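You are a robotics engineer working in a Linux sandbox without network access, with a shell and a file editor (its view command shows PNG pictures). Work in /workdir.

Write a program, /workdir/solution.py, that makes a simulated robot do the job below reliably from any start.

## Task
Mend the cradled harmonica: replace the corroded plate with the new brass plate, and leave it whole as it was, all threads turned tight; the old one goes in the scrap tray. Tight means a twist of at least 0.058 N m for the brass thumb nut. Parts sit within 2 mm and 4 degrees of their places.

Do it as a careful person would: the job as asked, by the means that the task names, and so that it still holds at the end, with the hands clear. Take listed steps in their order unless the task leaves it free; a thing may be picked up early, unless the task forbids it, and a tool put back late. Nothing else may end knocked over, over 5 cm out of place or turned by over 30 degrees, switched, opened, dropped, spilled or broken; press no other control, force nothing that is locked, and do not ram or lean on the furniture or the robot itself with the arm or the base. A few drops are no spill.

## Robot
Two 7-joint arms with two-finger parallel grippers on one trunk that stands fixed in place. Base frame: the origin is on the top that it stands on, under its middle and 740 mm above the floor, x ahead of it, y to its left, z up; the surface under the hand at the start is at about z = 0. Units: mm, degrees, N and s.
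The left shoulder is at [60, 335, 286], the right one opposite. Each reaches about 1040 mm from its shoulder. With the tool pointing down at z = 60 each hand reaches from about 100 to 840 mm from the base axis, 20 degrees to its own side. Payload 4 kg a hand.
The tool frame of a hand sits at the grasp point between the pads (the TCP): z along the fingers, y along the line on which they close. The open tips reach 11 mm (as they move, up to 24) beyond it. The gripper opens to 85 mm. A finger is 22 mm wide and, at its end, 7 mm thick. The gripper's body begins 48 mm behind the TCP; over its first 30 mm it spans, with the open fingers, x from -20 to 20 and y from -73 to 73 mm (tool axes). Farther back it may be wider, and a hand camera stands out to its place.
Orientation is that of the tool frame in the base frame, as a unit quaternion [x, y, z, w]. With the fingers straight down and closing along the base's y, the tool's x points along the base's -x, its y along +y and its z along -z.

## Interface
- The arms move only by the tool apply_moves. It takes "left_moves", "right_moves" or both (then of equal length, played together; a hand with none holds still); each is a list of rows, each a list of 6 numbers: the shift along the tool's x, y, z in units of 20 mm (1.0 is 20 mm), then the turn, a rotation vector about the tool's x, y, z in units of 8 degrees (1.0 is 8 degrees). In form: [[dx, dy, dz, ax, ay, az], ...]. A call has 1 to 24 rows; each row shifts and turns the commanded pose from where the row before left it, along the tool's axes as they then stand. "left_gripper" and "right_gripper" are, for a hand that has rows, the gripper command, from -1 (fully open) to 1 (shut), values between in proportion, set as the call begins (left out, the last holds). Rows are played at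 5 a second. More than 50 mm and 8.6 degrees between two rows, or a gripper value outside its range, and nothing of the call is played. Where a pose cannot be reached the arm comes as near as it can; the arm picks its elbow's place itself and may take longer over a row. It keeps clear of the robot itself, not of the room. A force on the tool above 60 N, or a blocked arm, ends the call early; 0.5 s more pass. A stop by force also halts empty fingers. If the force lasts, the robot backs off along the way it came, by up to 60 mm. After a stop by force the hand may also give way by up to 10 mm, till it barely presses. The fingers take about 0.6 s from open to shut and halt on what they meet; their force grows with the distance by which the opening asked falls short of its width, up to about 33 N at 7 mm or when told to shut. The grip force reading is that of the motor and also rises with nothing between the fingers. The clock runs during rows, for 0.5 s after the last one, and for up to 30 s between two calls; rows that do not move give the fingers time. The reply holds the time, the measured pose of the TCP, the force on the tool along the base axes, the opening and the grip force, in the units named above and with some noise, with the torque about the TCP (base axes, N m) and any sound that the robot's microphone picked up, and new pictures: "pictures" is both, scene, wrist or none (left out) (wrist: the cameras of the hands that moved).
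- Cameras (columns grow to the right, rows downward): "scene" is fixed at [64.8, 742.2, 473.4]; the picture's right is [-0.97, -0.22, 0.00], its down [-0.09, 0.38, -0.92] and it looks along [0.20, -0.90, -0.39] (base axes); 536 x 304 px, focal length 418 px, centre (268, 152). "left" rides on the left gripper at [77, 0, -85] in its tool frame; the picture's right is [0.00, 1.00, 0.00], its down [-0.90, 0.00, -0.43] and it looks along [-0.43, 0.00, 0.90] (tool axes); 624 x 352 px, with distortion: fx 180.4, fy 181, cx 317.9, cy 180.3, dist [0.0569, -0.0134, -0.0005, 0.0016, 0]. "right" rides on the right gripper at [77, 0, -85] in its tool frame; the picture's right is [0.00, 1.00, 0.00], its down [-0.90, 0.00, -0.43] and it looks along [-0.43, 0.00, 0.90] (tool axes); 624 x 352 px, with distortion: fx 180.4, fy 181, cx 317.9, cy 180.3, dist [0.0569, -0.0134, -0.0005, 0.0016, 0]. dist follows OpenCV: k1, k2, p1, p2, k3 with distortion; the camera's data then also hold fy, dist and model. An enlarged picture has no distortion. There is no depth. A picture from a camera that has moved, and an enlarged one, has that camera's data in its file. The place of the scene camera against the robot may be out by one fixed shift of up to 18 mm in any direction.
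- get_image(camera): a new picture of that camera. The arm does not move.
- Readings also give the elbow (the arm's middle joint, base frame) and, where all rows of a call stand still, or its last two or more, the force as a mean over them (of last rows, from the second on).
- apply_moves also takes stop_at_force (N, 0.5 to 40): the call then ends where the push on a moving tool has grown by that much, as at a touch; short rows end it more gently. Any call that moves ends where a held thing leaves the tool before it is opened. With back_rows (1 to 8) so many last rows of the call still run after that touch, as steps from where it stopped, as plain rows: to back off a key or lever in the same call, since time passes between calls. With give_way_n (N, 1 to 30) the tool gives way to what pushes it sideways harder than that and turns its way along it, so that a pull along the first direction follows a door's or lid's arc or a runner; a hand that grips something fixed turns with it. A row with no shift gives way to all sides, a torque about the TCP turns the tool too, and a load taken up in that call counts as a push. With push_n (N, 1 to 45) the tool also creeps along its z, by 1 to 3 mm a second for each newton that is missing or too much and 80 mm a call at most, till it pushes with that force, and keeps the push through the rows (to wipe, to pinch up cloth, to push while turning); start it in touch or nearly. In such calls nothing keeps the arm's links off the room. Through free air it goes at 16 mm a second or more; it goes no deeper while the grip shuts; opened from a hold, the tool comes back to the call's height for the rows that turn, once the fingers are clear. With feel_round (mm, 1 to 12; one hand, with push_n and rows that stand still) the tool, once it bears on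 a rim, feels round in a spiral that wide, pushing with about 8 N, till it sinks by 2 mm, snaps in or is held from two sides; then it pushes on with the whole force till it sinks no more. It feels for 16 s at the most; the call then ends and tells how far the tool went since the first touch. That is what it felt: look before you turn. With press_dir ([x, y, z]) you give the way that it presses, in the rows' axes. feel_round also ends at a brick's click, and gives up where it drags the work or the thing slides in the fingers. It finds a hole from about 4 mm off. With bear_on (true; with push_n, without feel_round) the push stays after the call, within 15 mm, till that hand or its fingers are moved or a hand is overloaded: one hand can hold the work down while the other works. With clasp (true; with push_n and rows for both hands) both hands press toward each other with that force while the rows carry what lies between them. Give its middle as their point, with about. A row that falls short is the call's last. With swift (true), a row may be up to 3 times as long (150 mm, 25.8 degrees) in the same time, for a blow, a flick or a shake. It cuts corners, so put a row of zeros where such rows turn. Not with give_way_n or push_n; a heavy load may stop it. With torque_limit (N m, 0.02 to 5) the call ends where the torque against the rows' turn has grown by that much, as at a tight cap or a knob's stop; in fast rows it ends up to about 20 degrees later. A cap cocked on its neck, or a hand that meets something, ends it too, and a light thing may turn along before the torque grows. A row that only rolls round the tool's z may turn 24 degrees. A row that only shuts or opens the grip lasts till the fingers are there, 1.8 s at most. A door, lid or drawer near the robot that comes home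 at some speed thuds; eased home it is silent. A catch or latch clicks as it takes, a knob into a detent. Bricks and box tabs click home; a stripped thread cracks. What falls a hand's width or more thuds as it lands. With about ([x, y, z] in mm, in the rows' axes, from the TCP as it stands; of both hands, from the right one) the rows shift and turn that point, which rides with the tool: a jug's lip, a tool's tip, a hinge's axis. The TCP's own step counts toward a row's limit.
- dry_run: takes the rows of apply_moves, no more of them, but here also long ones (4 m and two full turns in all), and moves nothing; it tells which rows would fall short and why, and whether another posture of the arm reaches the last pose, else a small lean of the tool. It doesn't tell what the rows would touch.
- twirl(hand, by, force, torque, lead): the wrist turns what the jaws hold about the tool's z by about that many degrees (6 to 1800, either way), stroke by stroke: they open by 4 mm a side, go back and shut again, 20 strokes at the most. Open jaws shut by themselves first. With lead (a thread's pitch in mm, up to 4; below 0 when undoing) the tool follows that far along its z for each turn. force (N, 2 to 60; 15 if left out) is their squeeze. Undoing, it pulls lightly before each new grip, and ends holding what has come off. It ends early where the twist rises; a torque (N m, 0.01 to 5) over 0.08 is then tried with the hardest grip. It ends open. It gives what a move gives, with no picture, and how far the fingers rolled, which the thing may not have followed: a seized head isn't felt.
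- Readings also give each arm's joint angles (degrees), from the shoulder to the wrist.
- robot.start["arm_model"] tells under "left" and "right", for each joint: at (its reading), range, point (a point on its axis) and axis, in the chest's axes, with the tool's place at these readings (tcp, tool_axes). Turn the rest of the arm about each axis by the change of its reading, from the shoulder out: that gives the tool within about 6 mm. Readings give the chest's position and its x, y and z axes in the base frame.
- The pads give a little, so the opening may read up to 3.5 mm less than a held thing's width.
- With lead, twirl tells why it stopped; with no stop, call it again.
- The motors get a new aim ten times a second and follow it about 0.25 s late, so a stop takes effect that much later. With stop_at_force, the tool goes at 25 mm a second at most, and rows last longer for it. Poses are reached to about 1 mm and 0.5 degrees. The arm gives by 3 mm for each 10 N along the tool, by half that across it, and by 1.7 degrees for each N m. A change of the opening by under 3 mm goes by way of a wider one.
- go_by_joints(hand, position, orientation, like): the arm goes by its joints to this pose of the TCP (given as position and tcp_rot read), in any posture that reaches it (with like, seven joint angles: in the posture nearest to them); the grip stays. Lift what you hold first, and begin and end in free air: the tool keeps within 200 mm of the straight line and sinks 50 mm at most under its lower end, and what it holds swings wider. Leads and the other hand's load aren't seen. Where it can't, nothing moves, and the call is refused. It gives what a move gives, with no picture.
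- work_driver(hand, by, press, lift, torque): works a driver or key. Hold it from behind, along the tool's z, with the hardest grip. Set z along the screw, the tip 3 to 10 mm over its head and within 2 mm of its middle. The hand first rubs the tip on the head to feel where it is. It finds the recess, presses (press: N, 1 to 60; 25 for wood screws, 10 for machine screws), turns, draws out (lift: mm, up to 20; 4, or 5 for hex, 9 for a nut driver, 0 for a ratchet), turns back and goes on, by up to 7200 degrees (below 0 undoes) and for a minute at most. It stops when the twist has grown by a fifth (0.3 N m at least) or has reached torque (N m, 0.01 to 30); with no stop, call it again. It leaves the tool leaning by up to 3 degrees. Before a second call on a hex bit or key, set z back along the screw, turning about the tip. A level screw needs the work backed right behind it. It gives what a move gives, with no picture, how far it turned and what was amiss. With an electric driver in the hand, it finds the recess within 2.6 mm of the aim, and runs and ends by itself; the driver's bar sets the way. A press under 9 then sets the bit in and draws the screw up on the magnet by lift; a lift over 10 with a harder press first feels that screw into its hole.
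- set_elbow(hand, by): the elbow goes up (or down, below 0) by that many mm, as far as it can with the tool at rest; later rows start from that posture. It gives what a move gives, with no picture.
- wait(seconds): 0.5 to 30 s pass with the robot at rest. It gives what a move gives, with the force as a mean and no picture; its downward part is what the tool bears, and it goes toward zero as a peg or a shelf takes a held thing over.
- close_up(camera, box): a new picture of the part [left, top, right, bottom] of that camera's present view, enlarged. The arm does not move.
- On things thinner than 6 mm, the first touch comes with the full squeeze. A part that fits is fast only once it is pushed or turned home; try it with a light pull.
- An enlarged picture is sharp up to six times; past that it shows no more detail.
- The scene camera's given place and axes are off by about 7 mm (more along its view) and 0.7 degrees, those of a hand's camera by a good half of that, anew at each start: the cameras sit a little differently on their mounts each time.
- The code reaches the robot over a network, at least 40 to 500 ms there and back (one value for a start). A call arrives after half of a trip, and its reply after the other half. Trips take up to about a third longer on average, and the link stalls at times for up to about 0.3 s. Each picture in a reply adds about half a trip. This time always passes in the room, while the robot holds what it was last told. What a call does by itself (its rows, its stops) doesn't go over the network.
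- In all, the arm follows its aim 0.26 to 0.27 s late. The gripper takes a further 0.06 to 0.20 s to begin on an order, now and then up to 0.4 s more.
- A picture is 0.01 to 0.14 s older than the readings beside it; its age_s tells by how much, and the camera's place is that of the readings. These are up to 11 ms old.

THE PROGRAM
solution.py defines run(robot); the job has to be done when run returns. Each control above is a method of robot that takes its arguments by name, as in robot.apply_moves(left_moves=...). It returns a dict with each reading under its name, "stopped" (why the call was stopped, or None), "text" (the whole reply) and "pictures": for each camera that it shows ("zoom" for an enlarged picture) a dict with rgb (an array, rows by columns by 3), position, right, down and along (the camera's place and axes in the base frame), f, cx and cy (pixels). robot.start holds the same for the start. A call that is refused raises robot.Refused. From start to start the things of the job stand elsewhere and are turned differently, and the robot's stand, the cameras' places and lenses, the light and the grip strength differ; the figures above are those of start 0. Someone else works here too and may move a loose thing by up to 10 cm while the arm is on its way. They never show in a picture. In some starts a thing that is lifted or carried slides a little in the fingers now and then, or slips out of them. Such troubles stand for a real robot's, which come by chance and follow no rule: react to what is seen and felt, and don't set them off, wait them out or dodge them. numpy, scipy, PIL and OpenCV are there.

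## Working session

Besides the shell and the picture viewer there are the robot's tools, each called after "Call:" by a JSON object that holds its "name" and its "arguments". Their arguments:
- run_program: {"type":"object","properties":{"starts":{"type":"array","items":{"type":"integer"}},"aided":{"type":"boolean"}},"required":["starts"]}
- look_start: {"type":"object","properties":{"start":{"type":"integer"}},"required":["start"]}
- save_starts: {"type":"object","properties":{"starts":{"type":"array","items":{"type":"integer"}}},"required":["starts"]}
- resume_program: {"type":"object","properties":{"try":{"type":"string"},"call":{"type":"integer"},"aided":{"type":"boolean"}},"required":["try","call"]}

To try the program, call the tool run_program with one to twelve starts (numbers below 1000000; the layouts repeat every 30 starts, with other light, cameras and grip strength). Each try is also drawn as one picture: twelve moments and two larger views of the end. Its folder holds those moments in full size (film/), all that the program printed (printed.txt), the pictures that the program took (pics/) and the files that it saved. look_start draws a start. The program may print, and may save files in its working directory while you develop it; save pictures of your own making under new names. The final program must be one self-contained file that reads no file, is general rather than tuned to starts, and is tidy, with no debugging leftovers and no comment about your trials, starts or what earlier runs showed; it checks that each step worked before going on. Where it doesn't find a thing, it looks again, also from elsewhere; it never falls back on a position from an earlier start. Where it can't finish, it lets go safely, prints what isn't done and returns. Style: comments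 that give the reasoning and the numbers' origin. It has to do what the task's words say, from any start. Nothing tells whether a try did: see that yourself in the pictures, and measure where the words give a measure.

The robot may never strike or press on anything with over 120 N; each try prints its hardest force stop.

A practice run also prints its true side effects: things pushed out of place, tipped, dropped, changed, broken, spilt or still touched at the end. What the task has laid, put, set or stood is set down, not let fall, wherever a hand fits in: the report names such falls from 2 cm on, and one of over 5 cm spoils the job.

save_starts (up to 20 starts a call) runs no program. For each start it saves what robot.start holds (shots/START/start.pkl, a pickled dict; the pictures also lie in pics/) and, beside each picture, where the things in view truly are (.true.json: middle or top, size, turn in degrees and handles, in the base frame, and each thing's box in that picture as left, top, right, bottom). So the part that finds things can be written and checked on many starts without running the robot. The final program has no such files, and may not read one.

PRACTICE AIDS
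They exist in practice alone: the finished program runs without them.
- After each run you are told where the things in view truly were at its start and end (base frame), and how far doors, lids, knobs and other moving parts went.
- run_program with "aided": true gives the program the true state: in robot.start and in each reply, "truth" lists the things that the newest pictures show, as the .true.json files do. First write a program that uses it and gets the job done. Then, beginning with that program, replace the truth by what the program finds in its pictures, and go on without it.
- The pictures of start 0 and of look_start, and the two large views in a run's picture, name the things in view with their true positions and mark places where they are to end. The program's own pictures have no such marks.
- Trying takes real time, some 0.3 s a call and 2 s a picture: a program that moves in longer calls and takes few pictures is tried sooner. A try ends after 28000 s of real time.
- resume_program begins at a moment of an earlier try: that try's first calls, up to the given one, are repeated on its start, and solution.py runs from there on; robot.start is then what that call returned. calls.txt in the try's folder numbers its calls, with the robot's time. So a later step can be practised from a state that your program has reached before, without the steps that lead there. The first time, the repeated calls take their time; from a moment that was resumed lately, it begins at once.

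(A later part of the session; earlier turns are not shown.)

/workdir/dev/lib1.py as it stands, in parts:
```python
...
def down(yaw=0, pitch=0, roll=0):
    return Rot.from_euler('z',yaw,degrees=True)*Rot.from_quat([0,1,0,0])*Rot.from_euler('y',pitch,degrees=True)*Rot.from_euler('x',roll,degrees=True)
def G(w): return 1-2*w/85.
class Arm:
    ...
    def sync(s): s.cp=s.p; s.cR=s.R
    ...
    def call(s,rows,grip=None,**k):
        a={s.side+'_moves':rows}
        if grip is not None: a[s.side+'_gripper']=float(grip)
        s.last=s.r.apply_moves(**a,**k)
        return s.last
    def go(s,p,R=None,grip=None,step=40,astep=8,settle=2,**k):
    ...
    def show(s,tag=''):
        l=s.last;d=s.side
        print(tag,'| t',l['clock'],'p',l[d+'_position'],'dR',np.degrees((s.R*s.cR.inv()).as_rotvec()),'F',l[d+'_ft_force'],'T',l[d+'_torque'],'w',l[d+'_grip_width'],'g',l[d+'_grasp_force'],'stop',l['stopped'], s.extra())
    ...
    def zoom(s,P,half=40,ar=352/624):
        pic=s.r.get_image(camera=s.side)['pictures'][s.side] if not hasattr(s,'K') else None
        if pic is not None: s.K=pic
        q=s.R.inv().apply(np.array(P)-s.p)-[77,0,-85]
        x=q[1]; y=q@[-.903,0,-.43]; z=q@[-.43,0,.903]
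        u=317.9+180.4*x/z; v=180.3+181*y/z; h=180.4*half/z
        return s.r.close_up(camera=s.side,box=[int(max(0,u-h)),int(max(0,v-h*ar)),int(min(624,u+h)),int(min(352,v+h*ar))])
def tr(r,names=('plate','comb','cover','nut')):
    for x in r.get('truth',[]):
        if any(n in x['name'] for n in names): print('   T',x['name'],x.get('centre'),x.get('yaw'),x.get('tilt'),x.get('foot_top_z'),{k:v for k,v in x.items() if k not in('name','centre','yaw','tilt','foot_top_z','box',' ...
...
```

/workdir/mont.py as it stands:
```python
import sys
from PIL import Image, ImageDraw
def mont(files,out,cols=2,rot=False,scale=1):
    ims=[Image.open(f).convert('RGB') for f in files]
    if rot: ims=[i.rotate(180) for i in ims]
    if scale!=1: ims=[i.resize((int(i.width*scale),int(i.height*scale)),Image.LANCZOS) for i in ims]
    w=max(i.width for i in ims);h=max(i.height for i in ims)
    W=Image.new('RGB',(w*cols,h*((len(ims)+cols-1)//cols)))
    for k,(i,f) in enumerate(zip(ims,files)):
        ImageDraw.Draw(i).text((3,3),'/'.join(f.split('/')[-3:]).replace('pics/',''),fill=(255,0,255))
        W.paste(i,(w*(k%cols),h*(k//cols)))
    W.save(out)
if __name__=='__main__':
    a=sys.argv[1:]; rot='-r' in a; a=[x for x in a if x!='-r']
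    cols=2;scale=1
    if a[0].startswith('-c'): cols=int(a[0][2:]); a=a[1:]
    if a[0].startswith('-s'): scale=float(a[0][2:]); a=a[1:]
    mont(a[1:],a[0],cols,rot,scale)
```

```bash
cd /workdir; D=$(ls -d runs/* | tail -1); echo $D; cut -c1-150 $D/printed.txt | head -48; python3 mont.py -c2 -s1.3 pics/b.png $D/pics/*zoom.png
```

```text
runs/006_start0
go [217  22 100] | t 3.2 p [218.8, 20.8, 101.4] dR [ 0.11  0.   -0.11] F [-0.1, 0.0, 0.9] T [0.0, 0.04, 0.02] w 26.0 g 0.0 stop None []
z [218.4, 21.7, 101.1] [0.001, 1.0, 0.001, 0.0] [52.9, 28.8, -17.3, 114.5, 13.3, 38.5, 101.3] [187.0, -174.4, 654.9]
z [218.4, 21.6, 101.1] [0.001, 1.0, 0.001, 0.0] [52.8, 28.8, -17.3, 114.5, 13.3, 38.5, 101.3] [187.0, -174.4, 654.9]
z [218.6, 22.0, 99.9] [0.001, 1.0, 0.001, 0.0] [52.9, 28.9, -17.3, 114.6, 13.4, 38.3, 101.2] [187.8, -169.9, 657.4]
z [218.6, 22.0, 100.0] [0.001, 1.0, 0.001, 0.0] [52.9, 28.9, -17.3, 114.6, 13.4, 38.3, 101.2] [184.6, -172.8, 655.6]
z [218.6, 22.0, 100.0] [0.001, 1.0, 0.001, 0.0] [52.9, 28.9, -17.3, 114.6, 13.4, 38.3, 101.2] [184.6, -172.8, 655.6]
z [217.3, 21.4, 99.9] [0.001, 1.0, 0.001, 0.0] [53.0, 28.9, -17.3, 114.7, 13.4, 38.2, 101.1] [186.3, -171.7, 654.6]
z [217.3, 21.4, 98.9] [0.001, 1.0, 0.001, 0.0] [53.0, 29.0, -17.2, 114.8, 13.4, 38.1, 101.0] [186.3, -171.7, 654.6]
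z [217.7, 21.5, 98.1] [0.001, 1.0, 0.001, 0.0] [53.1, 29.1, -17.2, 114.8, 13.5, 37.9, 100.9] [187.2, -169.8, 650.6]
z [217.6, 21.5, 98.1] [0.001, 1.0, 0.001, 0.0] [53.1, 29.1, -17.2, 114.8, 13.5, 37.9, 100.9] [188.5, -171.5, 655.0]
z [217.6, 21.5, 98.1] [0.001, 1.0, 0.001, 0.0] [53.1, 29.1, -17.2, 114.8, 13.5, 37.9, 100.9] [188.5, -171.5, 655.0]
z [216.1, 22.4, 98.2] [0.001, 1.0, 0.001, 0.0] [53.3, 29.1, -17.2, 114.8, 13.5, 37.9, 100.7] [188.5, -171.5, 655.0]
z [216.3, 22.3, 97.0] [0.001, 1.0, 0.001, 0.0] [53.3, 29.2, -17.2, 114.8, 13.6, 37.7, 100.7] [185.7, -170.2, 654.0]
z [216.2, 22.2, 97.0] [0.001, 1.0, 0.001, 0.0] [53.3, 29.2, -17.2, 114.9, 13.6, 37.7, 100.7] [185.7, -170.2, 654.0]
z [217.3, 22.4, 96.9] [0.001, 1.0, 0.001, 0.0] [53.2, 29.3, -17.2, 114.7, 13.6, 37.8, 100.8] [184.8, -169.1, 653.6]
-z [217.2, 21.3, 97.3] [0.001, 1.0, 0.001, 0.0] [53.1, 29.1, -17.2, 114.9, 13.6, 37.8, 100.9] [188.1, -172.5, 652.3]
-z [217.2, 21.4, 97.4] [0.001, 1.0, 0.001, 0.0] [53.1, 29.1, -17.2, 114.9, 13.6, 37.8, 100.9] [188.1, -172.5, 652.3]
-z [217.2, 21.4, 97.4] [0.001, 1.0, 0.001, 0.0] [53.1, 29.1, -17.2, 114.9, 13.6, 37.8, 100.9] [188.1, -172.5, 652.3]
-z [217.2, 21.4, 97.4] [0.001, 1.0, 0.001, 0.0] [53.1, 29.1, -17.2, 114.9, 13.6, 37.8, 100.9] [188.1, -172.5, 652.3]
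-z [217.1, 22.4, 97.7] [0.001, 1.0, 0.001, 0.0] [53.2, 29.2, -17.2, 114.7, 13.6, 37.9, 100.8] [187.1, -172.2, 653.1]
-z [217.9, 22.6, 98.6] [0.001, 1.0, 0.001, 0.0] [53.0, 29.2, -17.3, 114.5, 13.5, 38.1, 101.0] [187.1, -171.8, 653.8]
-z [216.9, 22.5, 98.5] [0.001, 1.0, 0.001, 0.0] [53.1, 29.1, -17.3, 114.7, 13.5, 38.0, 100.8] [186.2, -172.8, 657.0]
-z [217.0, 22.5, 98.6] [0.001, 1.0, 0.001, 0.0] [53.1, 29.1, -17.3, 114.7, 13.5, 38.0, 100.8] [186.2, -172.8, 657.0]
-z [217.0, 22.5, 98.6] [0.001, 1.0, 0.001, 0.0] [53.1, 29.1, -17.3, 114.7, 13.5, 38.0, 100.8] [186.2, -172.8, 657.0]
-z [216.2, 22.1, 99.5] [0.001, 1.0, 0.001, 0.0] [53.2, 28.9, -17.4, 114.7, 13.5, 38.1, 100.7] [187.6, -172.6, 654.7]
tiny [216.3, 22.1, 99.4] [0.001, 1.0, 0.001, 0.0] [53.2, 28.9, -17.4, 114.7, 13.5, 38.1, 100.7] [187.6, -172.6, 654.7]
tiny [216.3, 22.1, 99.4] [0.001, 1.0, 0.001, 0.0] [53.2, 28.9, -17.4, 114.7, 13.5, 38.1, 100.7] [187.6, -172.6, 654.7]
tiny [216.3, 22.1, 99.4] [0.001, 1.0, 0.001, 0.0] [53.2, 28.9, -17.4, 114.7, 13.5, 38.1, 100.7] [187.6, -172.6, 654.7]
tiny [216.3, 22.1, 99.4] [0.001, 1.0, 0.001, 0.0] [53.2, 28.9, -17.4, 114.7, 13.5, 38.1, 100.7] [187.6, -172.6, 654.7]
tiny [216.3, 22.1, 99.4] [0.001, 1.0, 0.001, 0.0] [53.2, 28.9, -17.4, 114.7, 13.5, 38.1, 100.7] [187.6, -172.6, 654.7]
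tiny [216.3, 22.1, 99.4] [0.001, 1.0, 0.001, 0.0] [53.2, 28.9, -17.4, 114.7, 13.5, 38.1, 100.7] [187.6, -172.6, 654.7]
x [216.3, 22.1, 99.4] [0.001, 1.0, 0.001, 0.0] [53.2, 28.9, -17.4, 114.7, 13.5, 38.1, 100.7] [187.6, -172.6, 654.7]
x [216.3, 22.1, 99.4] [0.001, 1.0, 0.001, 0.0] [53.2, 28.9, -17.4, 114.7, 13.5, 38.1, 100.7] [187.6, -172.6, 654.7]
x [216.1, 22.2, 98.3] [0.001, 1.0, 0.001, 0.0] [53.2, 29.1, -17.3, 114.8, 13.6, 38.0, 100.7] [184.1, -170.4, 656.3]
x [216.1, 21.9, 99.7] [0.001, 1.0, 0.001, 0.0] [53.1, 28.9, -17.4, 114.8, 13.5, 38.1, 100.7] [186.4, -171.5, 656.4]
x [216.1, 21.8, 99.7] [0.001, 1.0, 0.001, 0.0] [53.1, 28.9, -17.4, 114.8, 13.5, 38.1, 100.7] [186.4, -171.5, 656.4]
x [215.1, 21.7, 99.6] [0.001, 1.0, 0.001, 0.0] [53.2, 28.9, -17.4, 114.9, 13.5, 38.0, 100.6] [185.2, -170.4, 653.7]
x [215.1, 21.5, 99.4] [0.001, 1.0, 0.001, 0.0] [53.2, 28.9, -17.4, 114.9, 13.5, 38.0, 100.6] [185.2, -170.4, 653.7]
x [215.2, 21.3, 100.3] [0.001, 1.0, 0.001, 0.0] [53.2, 28.7, -17.5, 114.9, 13.5, 38.2, 100.6] [186.1, -171.4, 654.8]
x [215.2, 21.3, 100.2] [0.001, 1.0, 0.001, 0.0] [53.2, 28.8, -17.5, 114.9, 13.5, 38.2, 100.6] [186.1, -171.4, 654.8]
x [215.2, 21.3, 100.2] [0.001, 1.0, 0.001, 0.0] [53.2, 28.8, -17.5, 114.9, 13.5, 38.2, 100.6] [186.1, -171.4, 654.8]
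  fine [  1.8   0.7 -28.9] -> [-0.6 -0.1 -0.2] t 44.3
  fine [-0.6 -0.1 -0.2] -> [0.2 0.  0.1] t 45.3
27.738616943359375
twirl | t 120.4 p [217.3, 22.2, 74.4] dR [  0.54  -0.4  109.7 ] F [0.1, 0.2, -0.1] T [0.03, 0.0, 0.0] w 21.6 g 0.0 stop None ['fingers rolled: -830.0'
clock: 120.4
left_position: [374.5, 267.1, 360.4]
left_tcp_rot: [0.0, 1.0, 0.0, 0.0]
```

View /workdir/pics/b.png

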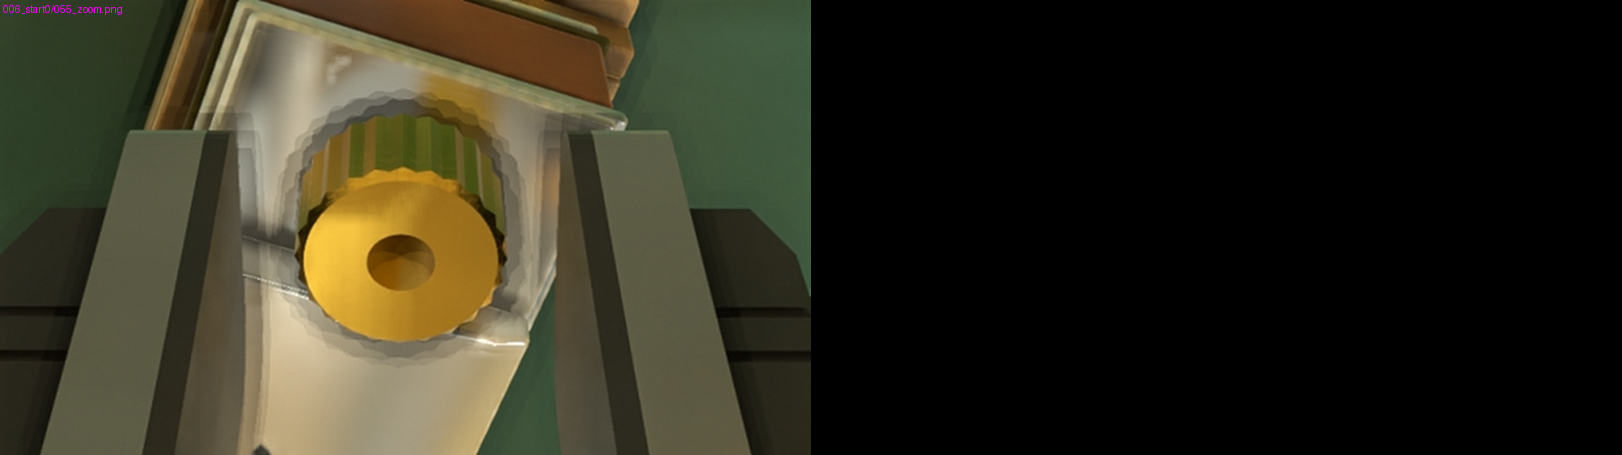

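```bash
cd /workdir; cat > dev/e4.py <<'E'
def run(robot):
    t0=time.time()
    R=Arm(robot,'right'); L=Arm(robot,'left')
    R.go([217,22,85],down(0),settle=2,grip=G(40))
    log=[]
    def sh(t):
        r=robot.close_up(camera='right',box=[266,190,370,248]); z=r['pictures']['zoom']
        log.append(dict(tag=t,cmd=list(R.cp),p=R.last['right_position'],p2=r.get('right_position'),cam={k:np.array(v).tolist() for k,v in z.items() if k!='rgb'}))
        np.save('im%02d.npy'%len(log),z['rgb'])
    sh('0')
    for d in [[0,.2,0]]*8+[[0,-.2,0]]*4+[[.3,0,0]]*4+[[0,0,20],[0,0,-20],[0,50,50],[0,-50,-50],[50,0,50],[-50,0,-50]]:
        R.go(R.cp+d,settle=1)
        if R.cp[2]<90: sh(str(d))
    json.dump(log,open('log.json','w'))
E
cat dev/lib1.py dev/e4.py > solution.py
```

```text
(no output)
```

Call:
{"name": "run_program", "arguments": {"starts": [0]}}

```text
start 0: the program ran to its end; ended at 37 s after 43 calls; force stops 0; side effects: none; picture: runs/007_start0/film.png
truly, at the start (base frame, mm): brass plate middle [212.0, -120.0, 18.0], turned -90.0 degrees; wooden comb middle [217.0, 95.0, 33.0], turned -90.0 degrees; silver plate middle [217.0, 95.0, 39.0], turned -90.0 degrees; top cover middle [217.0, 95.0, 43.0], turned -90.0 degrees; brass thumb nut middle [217.0, 168.0, 47.0], turned -90.0 degrees; brass thumb nut middle [217.0, 22.0, 47.0], turned -90.0 degrees; corroded plate middle [217.0, 95.0, 28.0], turned -90.0 degrees; harp scrap top [317.0, -115.0, 13.0], turned -90.0 degrees; scrap tray middle [317.0, -115.0, 19.0], turned -90.0 degrees; harmonica leaflet middle [505.0, 90.0, 133.0], turned -97.0 degrees; repair board middle [262.0, 95.0, 13.0], turned -90.0 degrees; blue plug middle [459.0, -278.0, 6.0], turned -90.0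 degrees; blue patch lead middle [362.0, -301.0, 3.0]; trackball ball middle [214.0, -299.0, 31.0], turned 101.0 degrees; blue plug middle [459.0, -323.0, 6.0], turned -90.0 degrees; small white dish middle [214.0, -299.0, 10.0], turned -79.0 degrees
truly, at the end (base frame, mm): brass plate middle [212.0, -120.0, 18.0], turned -90.0 degrees; wooden comb middle [217.0, 95.0, 33.0], turned -90.0 degrees; silver plate middle [217.0, 95.0, 39.0], turned -90.0 degrees; top cover middle [217.0, 95.0, 43.0], turned -90.0 degrees; brass thumb nut middle [217.0, 168.0, 47.0], turned -90.0 degrees; brass thumb nut middle [217.0, 22.0, 47.0], turned -90.0 degrees; corroded plate middle [217.0, 95.0, 28.0], turned -90.0 degrees; harp scrap top [317.0, -115.0, 13.0], turned -90.0 degrees; lower cover middle [217.0, 95.0, 34.0], turned -90.0 degrees; repair board middle [262.0, 95.0, 13.0], turned -90.0 degrees; scrap tray middle [317.0, -115.0, 19.0], turned -90.0 degrees; harmonica leaflet middle [505.0, 90.0, 133.0], turned -97.0 degrees; trackball ball middle [214.0, -299.0, 31.0], turned 101.0 degrees; small white dish middle [214.0, -299.0, 10.0], turned -79.0 degrees; blue patch lead middle [362.0, -301.0, 3.0]; blue plug middle [459.0, -278.0, 6.0], turned -90.0 degrees
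0.] F [-0.3, -0.2, 0.3] T [-0.01, 0.01, -0.01] w 40.3 g 0.0 stop None []
go [217.  23.  85.] | t 10.2 p [217.1, 21.5, 84.9] dR [0. 0. 0.] F [1.0, -0.6, 0.1] T [0.0, 0.0, -0.01] w 40.3 g 0.0 stop None []
go [217.   23.2  85. ] | t 11.7 p [216.7, 22.5, 86.0] dR [0. 0. 0.] F [0.4, -1.0, -0.3] T [0.0, 0.02, 0.02] w 40.3 g 0.0 stop None []
go [217.   23.4  85. ] | t 13.3 p [216.7, 22.6, 84.5] dR [0. 0. 0.] F [-0.1, -0.1, 0.7] T [0.01, 0.01, 0.0] w 40.3 g 0.1 stop None []
go [217.   23.6  85. ] | t 14.8 p [216.8, 22.7, 84.6] dR [0. 0. 0.] F [0.2, -0.4, -0.3] T [-0.01, 0.03, 0.01] w 40.3 g 0.1 stop None []
go [217.   23.4  85. ] | t 16.4 p [217.6, 22.7, 84.8] dR [0. 0. 0.] F [0.8, -0.5, -0.7] T [-0.04, 0.0, 0.0] w 40.3 g 0.1 stop None []
go [217.   23.2  85. ] | t 18.1 p [217.5, 22.7, 84.8] dR [0. 0. 0.] F [0.2, -0.2, 0.7] T [-0.03, -0.01, 0.0] w 40.3 g 0.0 stop None []
go [217.  23.  85.] | t 19.6 p [216.8, 22.7, 84.8] dR [0. 0. 0.] F [0.6, 0.1, -0.1] T [0.02, -0.02, -0.01] w 40.3 g 0.1 stop None []
go [217.   22.8  85. ] | t 21.1 p [216.8, 22.7, 84.8] dR [0. 0. 0.] F [-0.4, 0.1, -0.7] T [0.01, -0.01, 0.01] w 40.3 g 0.1 stop None []
go [217.3  22.8  85. ] | t 22.8 p [216.9, 22.7, 84.8] dR [0. 0. 0.] F [-0.8, -0.6, 0.2] T [-0.03, 0.03, 0.0] w 40.3 g 0.0 stop None []
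go [217.6  22.8  85. ] | t 24.4 p [217.7, 22.8, 84.6] dR [0. 0. 0.] F [0.6, 0.6, 0.0] T [0.0, 0.01, 0.01] w 40.3 g 0.2 stop None []
go [217.9  22.8  85. ] | t 25.9 p [217.6, 22.8, 84.7] dR [0. 0. 0.] F [0.8, 0.3, -0.1] T [-0.01, 0.01, 0.01] w 40.3 g 0.0 stop None []
go [218.2  22.8  85. ] | t 27.5 p [218.6, 23.0, 84.6] dR [0. 0. 0.] F [0.3, 0.0, -0.2] T [0.01, 0.0, 0.03] w 40.3 g 0.0 stop None []
go [218.2  22.8 105. ] | t 29.0 p [219.0, 22.4, 104.2] dR [0. 0. 0.] F [-0.5, -0.2, 0.3] T [-0.02, -0.03, 0.0] w 40.3 g 0.0 stop None []
go [218.2  22.8  85. ] | t 30.1 p [219.3, 23.1, 83.7] dR [0. 0. 0.] F [-0.3, 0.3, 0.4] T [-0.03, -0.03, -0.02] w 40.3 g 0.1 stop None []
go [218.2  72.8 135. ] | t 31.9 p [220.3, 73.8, 135.1] dR [0. 0. 0.] F [0.2, 0.4, -0.1] T [0.01, 0.01, 0.0] w 40.3 g 0.1 stop None []
go [218.2  22.8  85. ] | t 33.2 p [220.1, 25.3, 85.6] dR [0. 0. 0.] F [-0.5, 0.5, 1.2] T [0.01, 0.0, 0.04] w 40.3 g 0.1 stop None []
go [268.2  22.8 135. ] | t 35.0 p [268.9, 24.1, 133.0] dR [0.11 0.   0.  ] F [-0.4, 0.9, -0.6] T [-0.03, -0.01, 0.0] w 40.3 g 0.1 stop None []
go [218.2  22.8  85. ] | t 36.3 p [219.5, 24.6, 83.1] dR [0. 0. 0.] F [-0.1, 0.7, -0.3] T [0.02, -0.03, 0.03] w 40.3 g 0.1 stop None []
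```

```bash
cd /workdir; D=$(ls -d runs/* | tail -1); echo $D; ls $D; python3 mont.py -c2 -s1 pics/b.png $(ls $D/pics/*zoom.png | head -2)
```

```text
runs/007_start0
calls.txt
film
film.png
im01.npy
im02.npy
im03.npy
im04.npy
im05.npy
im06.npy
im07.npy
im08.npy
im09.npy
im10.npy
im11.npy
im12.npy
im13.npy
im14.npy
im15.npy
im16.npy
im17.npy
im18.npy
im19.npy
im20.npy
log.json
pics
printed.txt
solution.py
```

View /workdir/pics/b.png

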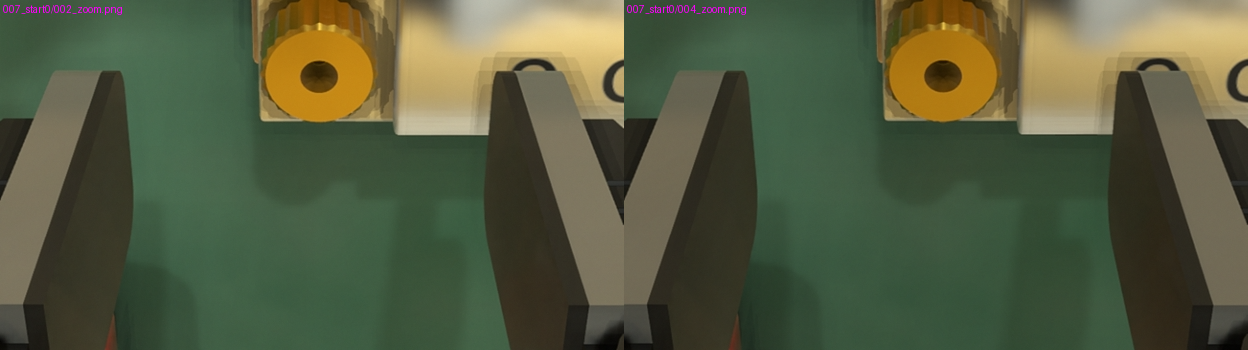

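```bash
cd /workdir; python3 -c "
import numpy as np,json,cv2
np.set_printoptions(precision=2,suppress=True)
D='runs/007_start0'
L=json.load(open(D+'/log.json'))
for i,l in enumerate(L):
    im=np.load(D+'/im%02d.npy'%(i+1)).astype(float)[...,0]
    m=(im<140).astype(np.uint8)
    n,lab,st,c=cv2.connectedComponentsWithStats(m)
    k=[j for j in range(1,n) if 600<st[j,4]<1400 and abs(c[j,0]-320)<40 and abs(c[j,1]-75)<40][0]
    cam=l['cam']
    d=np.array(cam['along'])+np.array(cam['right'])*(c[k,0]-cam['cx'])/cam['f']+np.array(cam['down'])*(c[k,1]-cam['cy'])/cam['f']
    P=np.array(cam['position']); X=P+d*(52.2-P[2])/d[2]
    print(l['tag'].ljust(14),np.array(l['cmd']),l['p'],'cam-p',P-l['p'],'px',c[k],'rel',(d*(52.2-170)/d[2])[:2],'X',X[:2],cam['along'],cam['right'])
"
```

```text
0              [217.  22.  85.] [218.1, 20.9, 86.0] cam-p [-77.6   0.   84.5] px [318.69  76.28] rel [74.63  0.73] X [215.45  21.64] [0.4294, -0.0013, -0.9031] [-0.0006, 1.0, -0.0018]
[0, 0.2, 0]    [217.   22.2  85. ] [218.2, 20.9, 86.1] cam-p [-77.6   0.   84.4] px [318.54  75.64] rel [74.54  0.7 ] X [215.45  21.6 ] [0.4294, -0.0014, -0.9031] [-0.0007, 1.0, -0.0019]
[0, 0.2, 0]    [217.   22.4  85. ] [217.9, 21.7, 86.0] cam-p [-77.6   0.1  84.7] px [310.59  77.42] rel [74.78 -0.31] X [215.53  21.49] [0.4293, -0.0014, -0.9032] [-0.0007, 1.0, -0.0019]
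[0, 0.2, 0]    [217.   22.6  85. ] [217.0, 21.5, 84.9] cam-p [-77.7   0.2  84.8] px [312.49  88.83] rel [76.55 -0.1 ] X [215.65  21.6 ] [0.4295, -0.0016, -0.903] [-0.0004, 1.0, -0.002]
[0, 0.2, 0]    [217.   22.8  85. ] [217.1, 21.5, 84.9] cam-p [-77.8   0.2  84.9] px [312.28  88.72] rel [76.54 -0.11] X [215.71  21.59] [0.4296, -0.0015, -0.903] [-0.0004, 1.0, -0.0019]
[0, 0.2, 0]    [217.  23.  85.] [217.1, 21.5, 84.9] cam-p [-77.8   0.2  84.9] px [312.26  88.64] rel [76.53 -0.13] X [215.7   21.57] [0.4296, -0.0016, -0.903] [-0.0004, 1.0, -0.002]
[0, 0.2, 0]    [217.   23.2  85. ] [216.7, 22.5, 86.0] cam-p [-77.4  -0.1  84.6] px [303.92  85.74] rel [76.1  -1.13] X [215.78  21.27] [0.4296, -0.0011, -0.903] [-0.0006, 1.0, -0.0014]
[0, 0.2, 0]    [217.   23.4  85. ] [216.7, 22.6, 84.5] cam-p [-77.6   0.1  85.2] px [304.65  90.95] rel [76.81 -1.07] X [215.71  21.63] [0.4292, -0.0014, -0.9032] [-0.0006, 1.0, -0.0019]
[0, 0.2, 0]    [217.   23.6  85. ] [216.8, 22.7, 84.6] cam-p [-77.6   0.1  85.2] px [304.28  90.57] rel [76.75 -1.12] X [215.82  21.68] [0.4292, -0.0014, -0.9032] [-0.0005, 1.0, -0.0018]
[0, -0.2, 0]   [217.   23.4  85. ] [217.6, 22.7, 84.8] cam-p [-77.5   0.1  84.7] px [302.37  84.39] rel [75.85 -1.35] X [215.63  21.45] [0.4294, -0.0013, -0.9031] [-0.0006, 1.0, -0.0017]
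[0, -0.2, 0]   [217.   23.2  85. ] [217.5, 22.7, 84.8] cam-p [-77.4   0.1  84.8] px [302.33  83.89] rel [75.79 -1.36] X [215.64  21.45] [0.4295, -0.0013, -0.9031] [-0.0006, 1.0, -0.0017]
[0, -0.2, 0]   [217.  23.  85.] [216.8, 22.7, 84.8] cam-p [-77.5   0.   84.7] px [303.83  90.39] rel [76.76 -1.15] X [215.74  21.55] [0.4294, -0.0012, -0.9031] [-0.0005, 1.0, -0.0015]
[0, -0.2, 0]   [217.   22.8  85. ] [216.8, 22.7, 84.8] cam-p [-77.5   0.   84.6] px [304.14  90.84] rel [76.81 -1.13] X [215.72  21.58] [0.4293, -0.0013, -0.9031] [-0.0005, 1.0, -0.0017]
[0.3, 0, 0]    [217.3  22.8  85. ] [216.9, 22.7, 84.8] cam-p [-77.6   0.   84.6] px [304.01  90.8 ] rel [76.82 -1.15] X [215.73  21.56] [0.4294, -0.0013, -0.9031] [-0.0005, 1.0, -0.0017]
[0.3, 0, 0]    [217.6  22.8  85. ] [217.7, 22.8, 84.6] cam-p [-77.7   0.   84.7] px [302.21  84.44] rel [75.9  -1.41] X [215.45  21.4 ] [0.4296, -0.0016, -0.903] [-0.0004, 1.0, -0.0019]
[0.3, 0, 0]    [217.9  22.8  85. ] [217.6, 22.8, 84.7] cam-p [-77.6   0.   84.7] px [302.03  83.97] rel [75.84 -1.42] X [215.46  21.38] [0.4297, -0.0015, -0.903] [-0.0004, 1.0, -0.0018]
[0.3, 0, 0]    [218.2  22.8  85. ] [218.6, 23.0, 84.6] cam-p [-77.4   0.1  84.9] px [300.4  77.4] rel [74.84 -1.68] X [215.72  21.43] [0.4296, -0.0019, -0.903] [-0.0006, 1.0, -0.0024]
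[0, 0, -20]    [218.2  22.8  85. ] [219.3, 23.1, 83.7] cam-p [-77.5  -0.1  85.2] px [299.54  75.86] rel [74.55 -1.72] X [215.66  21.29] [0.4293, -0.0014, -0.9032] [-0.0003, 1.0, -0.0018]Traceback (most recent call last):
  File "<string>", line 10, in <module>
    k=[j for j in range(1,n) if 600<st[j,4]<1400 and abs(c[j,0]-320)<40 and abs(c[j,1]-75)<40][0]
      ~~~~~~~~~~~~~~~~~~~~~~~~~~~~~~~~~~~~~~~~~~~~~~~~~~~~~~~~~~~~~~~~~~~~~~~~~~~~~~~~~~~~~~~~^^^
IndexError: list index out of range
```

```bash
cd /workdir; cat > dev/e5.py <<'E'
def run(robot):
    R=Arm(robot,'right')
    R.go([217,22,150],down(0),settle=2,grip=G(40))
    log=[]
    def t(tag,rows,**k):
        p=R.p; R.call(rows,**k); d=np.sum(np.array(rows)[:,:3],0)*20*[-1,1,-1]; R.cp=R.cp+d
        log.append([tag,list(R.p-R.cp),list(R.p-p-d),R.last['clock']])
    for i in range(30): t('1x3',[[0,0,(-1)**i*3/20,0,0,0]])
    for i in range(20): t('1x.05',[[0,0,(-1)**i*.05/20,0,0,0]])
    for i in range(16): t('10x.3',[[0,0,(-1)**i*.3/20,0,0,0]]*10)
    for i in range(20): t('1x40',[[0,0,(-1)**i*2,0,0,0]])
    for i in range(20): t('1x6f',[[0,0,(-1)**i*6/20,0,0,0]],stop_at_force=5)
    for i in range(10): t('rot',[[0,0,0,0,0,(-1)**i*3]]*2)
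    for i in range(10): t('0+3',[[0,0,(-1)**i*3/20,0,0,0]]+[[0]*6]*5)
    json.dump(log,open('log.json','w'))
E
cat dev/lib1.py dev/e5.py > solution.py
```

```text
(no output)
```

Call:
{"name": "run_program", "arguments": {"starts": [0,1], "aided": true}}

```text
start 0: the program ran to its end; ended at 168 s after 127 calls; force stops 0; side effects: none; picture: runs/008_start0/film.png
truly, at the start (base frame, mm): brass plate middle [212.0, -120.0, 18.0], turned -90.0 degrees; wooden comb middle [217.0, 95.0, 33.0], turned -90.0 degrees; silver plate middle [217.0, 95.0, 39.0], turned -90.0 degrees; top cover middle [217.0, 95.0, 43.0], turned -90.0 degrees; brass thumb nut middle [217.0, 168.0, 47.0], turned -90.0 degrees; brass thumb nut middle [217.0, 22.0, 47.0], turned -90.0 degrees; corroded plate middle [217.0, 95.0, 28.0], turned -90.0 degrees; harp scrap top [317.0, -115.0, 13.0], turned -90.0 degrees; scrap tray middle [317.0, -115.0, 19.0], turned -90.0 degrees; harmonica leaflet middle [505.0, 90.0, 133.0], turned -97.0 degrees; repair board middle [262.0, 95.0, 13.0], turned -90.0 degrees; blue plug middle [459.0, -278.0, 6.0], turned -90.0 degrees; blue patch lead middle [362.0, -301.0, 3.0]; trackball ball middle [214.0, -299.0, 31.0], turned 101.0 degrees; blue plug middle [459.0, -323.0, 6.0], turned -90.0 degrees; small white dish middle [214.0, -299.0, 10.0], turned -79.0 degrees
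truly, at the end (base frame, mm): brass plate middle [212.0, -120.0, 18.0], turned -90.0 degrees; wooden comb middle [217.0, 95.0, 33.0], turned -90.0 degrees; silver plate middle [217.0, 95.0, 39.0], turned -90.0 degrees; top cover middle [217.0, 95.0, 43.0], turned -90.0 degrees; brass thumb nut middle [217.0, 168.0, 47.0], turned -90.0 degrees; brass thumb nut middle [217.0, 22.0, 47.0], turned -90.0 degrees; corroded plate middle [217.0, 95.0, 28.0], turned -90.0 degrees; harp scrap top [317.0, -115.0, 13.0], turned -90.0 degrees; repair board middle [262.0, 95.0, 13.0], turned -90.0 degrees; scrap tray middle [317.0, -115.0, 19.0], turned -90.0 degrees; harmonica leaflet middle [505.0, 90.0, 133.0], turned -97.0 degrees; trackball ball middle [214.0, -299.0, 31.0], turned 101.0 degrees; small white dish middle [214.0, -299.0, 10.0], turned -79.0 degrees; blue patch lead middle [362.0, -301.0, 3.0]; blue plug middle [459.0, -278.0, 6.0], turned -90.0 degrees; red plug middle [459.0, 469.0, 6.0], turned -90.0 degrees
go [217  22 150] | t 2.6 p [216.8, 20.1, 152.6] dR [ 0.    0.   -0.11] F [-0.1, 1.0, 0.5] T [-0.01, -0.03, -0.01] w 40.3 g 0.0 stop None []

start 1: the program ran to its end; ended at 182 s after 127 calls; force stops 0; side effects: none; picture: runs/008_start1/film.png
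truly, at the start (base frame, mm): brass plate middle [212.0, -120.0, 18.0], turned -90.0 degrees; wooden comb middle [217.0, 95.0, 33.0], turned -90.0 degrees; silver plate middle [217.0, 95.0, 39.0], turned -90.0 degrees; top cover middle [217.0, 95.0, 43.0], turned -90.0 degrees; brass thumb nut middle [217.0, 168.0, 47.0], turned -90.0 degrees; brass thumb nut middle [217.0, 22.0, 47.0], turned -90.0 degrees; corroded plate middle [217.0, 95.0, 28.0], turned -90.0 degrees; harp scrap top [308.0, -48.0, 13.0], turned 98.0 degrees; harmonica leaflet middle [482.0, 27.0, 133.0], turned -89.0 degrees; scrap tray middle [308.0, -48.0, 19.0], turned 98.0 degrees; repair board middle [262.0, 95.0, 13.0], turned -90.0 degrees; trackball ball middle [244.0, -289.0, 31.0], turned 88.0 degrees; blue plug middle [459.0, -278.0, 6.0], turned -90.0 degrees; red plug middle [459.0, 468.0, 6.0], turned -90.0 degrees; blue patch lead middle [362.0, -301.0, 3.0]; small white dish middle [244.0, -289.0, 10.0], turned -92.0 degrees
truly, at the end (base frame, mm): brass plate middle [212.0, -120.0, 18.0], turned -90.0 degrees; wooden comb middle [217.0, 95.0, 33.0], turned -90.0 degrees; silver plate middle [217.0, 95.0, 39.0], turned -90.0 degrees; top cover middle [217.0, 95.0, 43.0], turned -90.0 degrees; brass thumb nut middle [217.0, 168.0, 47.0], turned -90.0 degrees; brass thumb nut middle [217.0, 22.0, 47.0], turned -90.0 degrees; corroded plate middle [217.0, 95.0, 28.0], turned -90.0 degrees; harp scrap top [308.0, -48.0, 13.0], turned 98.0 degrees; repair board middle [262.0, 95.0, 13.0], turned -90.0 degrees; scrap tray middle [308.0, -48.0, 19.0], turned 98.0 degrees; harmonica leaflet middle [482.0, 27.0, 133.0], turned -89.0 degrees; trackball ball middle [244.0, -289.0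, 31.0], turned 88.0 degrees; small white dish middle [244.0, -289.0, 10.0], turned -92.0 degrees; blue patch lead middle [362.0, -301.0, 3.0]; red plug middle [459.0, 468.0, 6.0], turned -90.0 degrees; red patch lead middle [362.0, 492.0, 3.0]
go [217  22 150] | t 2.4 p [215.7, 20.9, 148.0] dR [0. 0. 0.] F [-0.6, 0.4, 0.3] T [-0.01, -0.01, 0.01] w 40.4 g 0.0 stop None []
```

```bash
cd /workdir; ls -d runs/* | tail -2; cat > /tmp/a.py <<'E'
import numpy as np,json,glob
import cv2
np.set_printoptions(precision=2,suppress=True,linewidth=200)
img=np.full((800,1300,3),255,np.uint8)
for j,D in enumerate(sorted(glob.glob('runs/*'))[-2:]):
    L=json.load(open(D+'/log.json'))
    tags=list(dict.fromkeys(l[0] for l in L))
    for t in tags:
        e=np.array([l[1] for l in L if l[0]==t]); d=np.array([l[2] for l in L if l[0]==t]); tt=np.diff([l[3] for l in L if l[0]==t]).mean()
        print(t.ljust(6),'cum mean',e.mean(0),'sd',e.std(0),'step sd',d.std(0),'dt %.2f'%tt)
    e=np.array([l[1] for l in L])
    cv2.line(img,(0,200+400*j),(1300,200+400*j),(0,0,0))
    for a,c in enumerate([(0,0,255),(0,160,0),(255,0,0)]):
        cv2.polylines(img,[np.c_[np.arange(len(e))*10,200+400*j-e[:,a]*40].astype(np.int32)],False,c,1)
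    for t in tags:
        i=[l[0] for l in L].index(t); cv2.line(img,(i*10,0),(i*10,800),(200,200,200)); cv2.putText(img,t,(i*10+3,15),0,.5,(0,0,0))
cv2.imwrite('pics/a.png',img)
E
python3 /tmp/a.py
```

```text
runs/008_start0
runs/008_start1
1x3    cum mean [-0.07  0.33  0.34] sd [0.58 0.75 0.7 ] step sd [0.57 0.55 0.54] dt 0.98
1x.05  cum mean [-0.01 -0.12  0.52] sd [0.58 0.46 0.48] step sd [0.7  0.46 0.45] dt 0.97
10x.3  cum mean [-0.1  -0.02  0.62] sd [0.58 0.48 0.39] step sd [0.82 0.87 0.68] dt 2.78
1x40   cum mean [ 0.74 -0.34  0.25] sd [1.77 1.45 1.36] step sd [1.63 1.43 1.48] dt 0.96
1x6f   cum mean [-0.3  -0.2   0.53] sd [0.71 0.7  0.45] step sd [0.67 0.68 0.54] dt 1.01
rot    cum mean [-0.08  0.23  1.02] sd [0.38 0.52 0.24] step sd [0.64 0.64 0.37] dt 1.34
0+3    cum mean [0.45 0.34 0.86] sd [0.42 0.5  0.36] step sd [0.3  0.59 0.56] dt 1.97
1x3    cum mean [ 0.29 -0.43 -0.48] sd [0.48 0.63 0.57] step sd [0.59 0.62 0.58] dt 1.08
1x.05  cum mean [ 0.67 -0.12 -0.31] sd [0.36 0.42 0.44] step sd [0.45 0.45 0.42] dt 1.07
10x.3  cum mean [-0.01 -0.12 -0.24] sd [0.41 0.39 0.41] step sd [0.6  0.48 0.58] dt 2.87
1x40   cum mean [-0.63 -0.43  0.79] sd [1.68 1.33 1.12] step sd [1.6  1.56 1.15] dt 1.08
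1x6f   cum mean [0.28 0.08 0.18] sd [0.75 0.61 0.42] step sd [0.71 0.57 0.54] dt 1.12
rot    cum mean [ 0.12 -0.26 -0.04] sd [0.27 0.3  0.49] step sd [0.42 0.43 0.8 ] dt 1.44
0+3    cum mean [ 0.61  0.52 -0.18] sd [0.34 0.59 0.26] step sd [0.4  0.54 0.32] dt 2.08
```

View /workdir/pics/a.png

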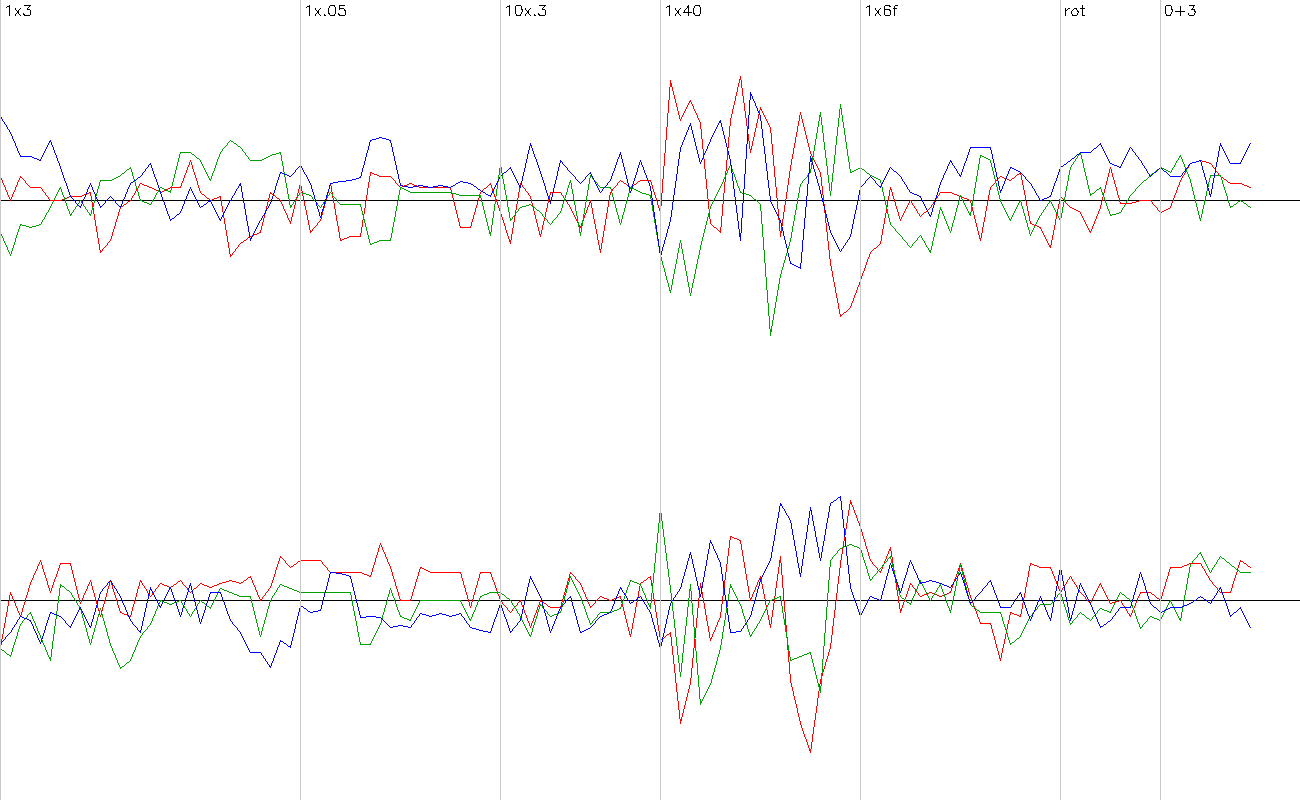

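```bash
cd /workdir; tail -3 runs/006_start0/calls.txt; cat > dev/e6.py <<'E'
def run(robot):
    t0=time.time()
    R=Arm(robot,'right'); L=Arm(robot,'left')
    for i in range(4):
        r=robot.twirl(hand='right',by=-1800,force=15,lead=-0.7); R.last=r; R.sync(); R.show('twirl'); print(r['right_joint angles'])
        print(time.time()-t0)
        r=R.zoom([217,22,52],30); tr(r,['nut'])
        if R.last['right_grip_width']<17: break
    R.go(R.cp+[0,0,15],step=3)
    r=R.zoom([217,22,52],30); tr(r)
E
cat dev/lib1.py dev/e6.py > solution.py
```

```text
44 120.4 s twirl
45 120.6 s get_image
46 121.0 s close_up
```

Call:
{"name": "resume_program", "arguments": {"try": "runs/006_start0", "call": 44, "aided": true}}

```text
start 0: the program ran to its end; ended at 139 s after 7 calls; force stops 0; side effects: none; picture: runs/009_start0/film.png
truly, at the start (base frame, mm): brass plate middle [212.0, -120.0, 18.0], turned -90.0 degrees; wooden comb middle [217.0, 95.0, 33.0], turned -90.0 degrees; silver plate middle [217.0, 95.0, 39.0], turned -90.0 degrees; top cover middle [217.0, 95.0, 43.0], turned -90.0 degrees; brass thumb nut middle [217.0, 168.0, 47.0], turned -90.0 degrees; brass thumb nut middle [217.0, 22.0, 47.0], turned -90.0 degrees; corroded plate middle [217.0, 95.0, 28.0], turned -90.0 degrees; harp scrap top [317.0, -115.0, 13.0], turned -90.0 degrees; scrap tray middle [317.0, -115.0, 19.0], turned -90.0 degrees; harmonica leaflet middle [505.0, 90.0, 133.0], turned -97.0 degrees; repair board middle [262.0, 95.0, 13.0], turned -90.0 degrees; blue plug middle [459.0, -278.0, 6.0], turned -90.0 degrees; blue patch lead middle [362.0, -301.0, 3.0]; trackball ball middle [214.0, -299.0, 31.0], turned 101.0 degrees; blue plug middle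 [459.0, -323.0, 6.0], turned -90.0 degrees; small white dish middle [214.0, -299.0, 10.0], turned -79.0 degrees
truly, at the end (base frame, mm): brass plate middle [212.0, -120.0, 18.0], turned -90.0 degrees; wooden comb middle [217.0, 95.0, 33.0], turned -90.0 degrees; silver plate middle [217.0, 95.0, 39.0], turned -90.0 degrees; top cover middle [217.0, 95.0, 43.0], turned -90.0 degrees; brass thumb nut middle [217.0, 168.0, 47.0], turned -90.0 degrees; brass thumb nut middle [217.0, 22.0, 48.0], turned -143.0 degrees; corroded plate middle [217.0, 95.0, 28.0], turned -90.0 degrees; harp scrap top [317.0, -115.0, 13.0], turned -90.0 degrees; lower cover middle [217.0, 95.0, 34.0], turned -90.0 degrees; repair board middle [262.0, 95.0, 13.0], turned -90.0 degrees; scrap tray middle [317.0, -115.0, 19.0], turned -90.0 degrees; harmonica leaflet middle [505.0, 90.0, 133.0], turned -97.0 degrees; trackball ball middle [214.0, -299.0, 31.0], turned 101.0 degrees; small white dish middle [214.0, -299.0, 10.0], turned -79.0 degrees; blue patch lead middle [362.0, -301.0, 3.0]; blue plug middle [459.0, -278.0, 6.0], turned -90.0 degrees
twirl | t 133.0 p [215.7, 22.5, 77.7] dR [0. 0. 0.] F [0.0, 0.3, -0.4] T [0.06, -0.02, -0.02] w 22.0 g 0.0 stop it turns too hard, or the strokes slip, at about 0.02 N m ['fingers rolled: -559.0', 'strokes: 6', 'stopped: it turns too hard, or the strokes slip, at about 0.02 N m']
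[42.0, 34.9, -33.8, 116.1, 31.6, 37.3, 53.2]
84.61602449417114
   T brass thumb nut [217.0, 168.0, 47.0] -90.0 0 [41.0, 52.0] {}
   T brass thumb nut [217.0, 22.0, 48.0] -143.0 0 [42.0, 53.0] {}
twirl | t 136.3 p [215.7, 22.5, 77.7] dR [0. 0. 0.] F [-0.1, 0.8, 0.6] T [-0.02, -0.01, -0.02] w 0.0 g 26.9 stop the jaws are shut, and hold nothing ['fingers rolled: 0.0', 'strokes: 0', 'stopped: the jaws are shut, and hold nothing']
[42.0, 34.9, -33.8, 116.1, 31.6, 37.3, 53.2]
89.41197156906128
   T brass thumb nut [217.0, 168.0, 47.0] -90.0 0 [41.0, 52.0] {}
   T brass thumb nut [217.0, 22.0, 48.0] -143.0 0 [42.0, 53.0] {}
go [215.7  22.5  92.7] | t 138.8 p [215.8, 23.7, 92.2] dR [ 0.11 -0.03  0.  ] F [-0.1, -0.4, 0.7] T [-0.01, -0.02, 0.03] w 0.0 g 26.4 stop None []
   T brass plate [212.0, -120.0, 18.0] -90.0 0 [17.0, 19.0] {}
   T wooden comb [217.0, 95.0, 33.0] -90.0 0 [28.0, 39.0] {}
   T silver plate [217.0, 95.0, 39.0] -90.0 0 [38.0, 40.0] {}
   T top cover [217.0, 95.0, 43.0] -90.0 0 [40.0, 46.0] {}
   T brass thumb nut [217.0, 168.0, 47.0] -90.0 0 [41.0, 52.0] {}
   T brass thumb nut [217.0, 22.0, 48.0] -143.0 0 [42.0, 53.0] {}
   T corroded plate [217.0, 95.0, 28.0] -90.0 0 [27.0, 29.0] {}
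   T lower cover [217.0, 95.0, 34.0] -90.0 0 [21.0, 48.0] {}
```

```bash
cd /workdir; D=$(ls -d runs/* | tail -1); echo $D; python3 mont.py -c2 -s1 pics/b.png $D/pics/*zoom.png
```

```text
runs/009_start0
```

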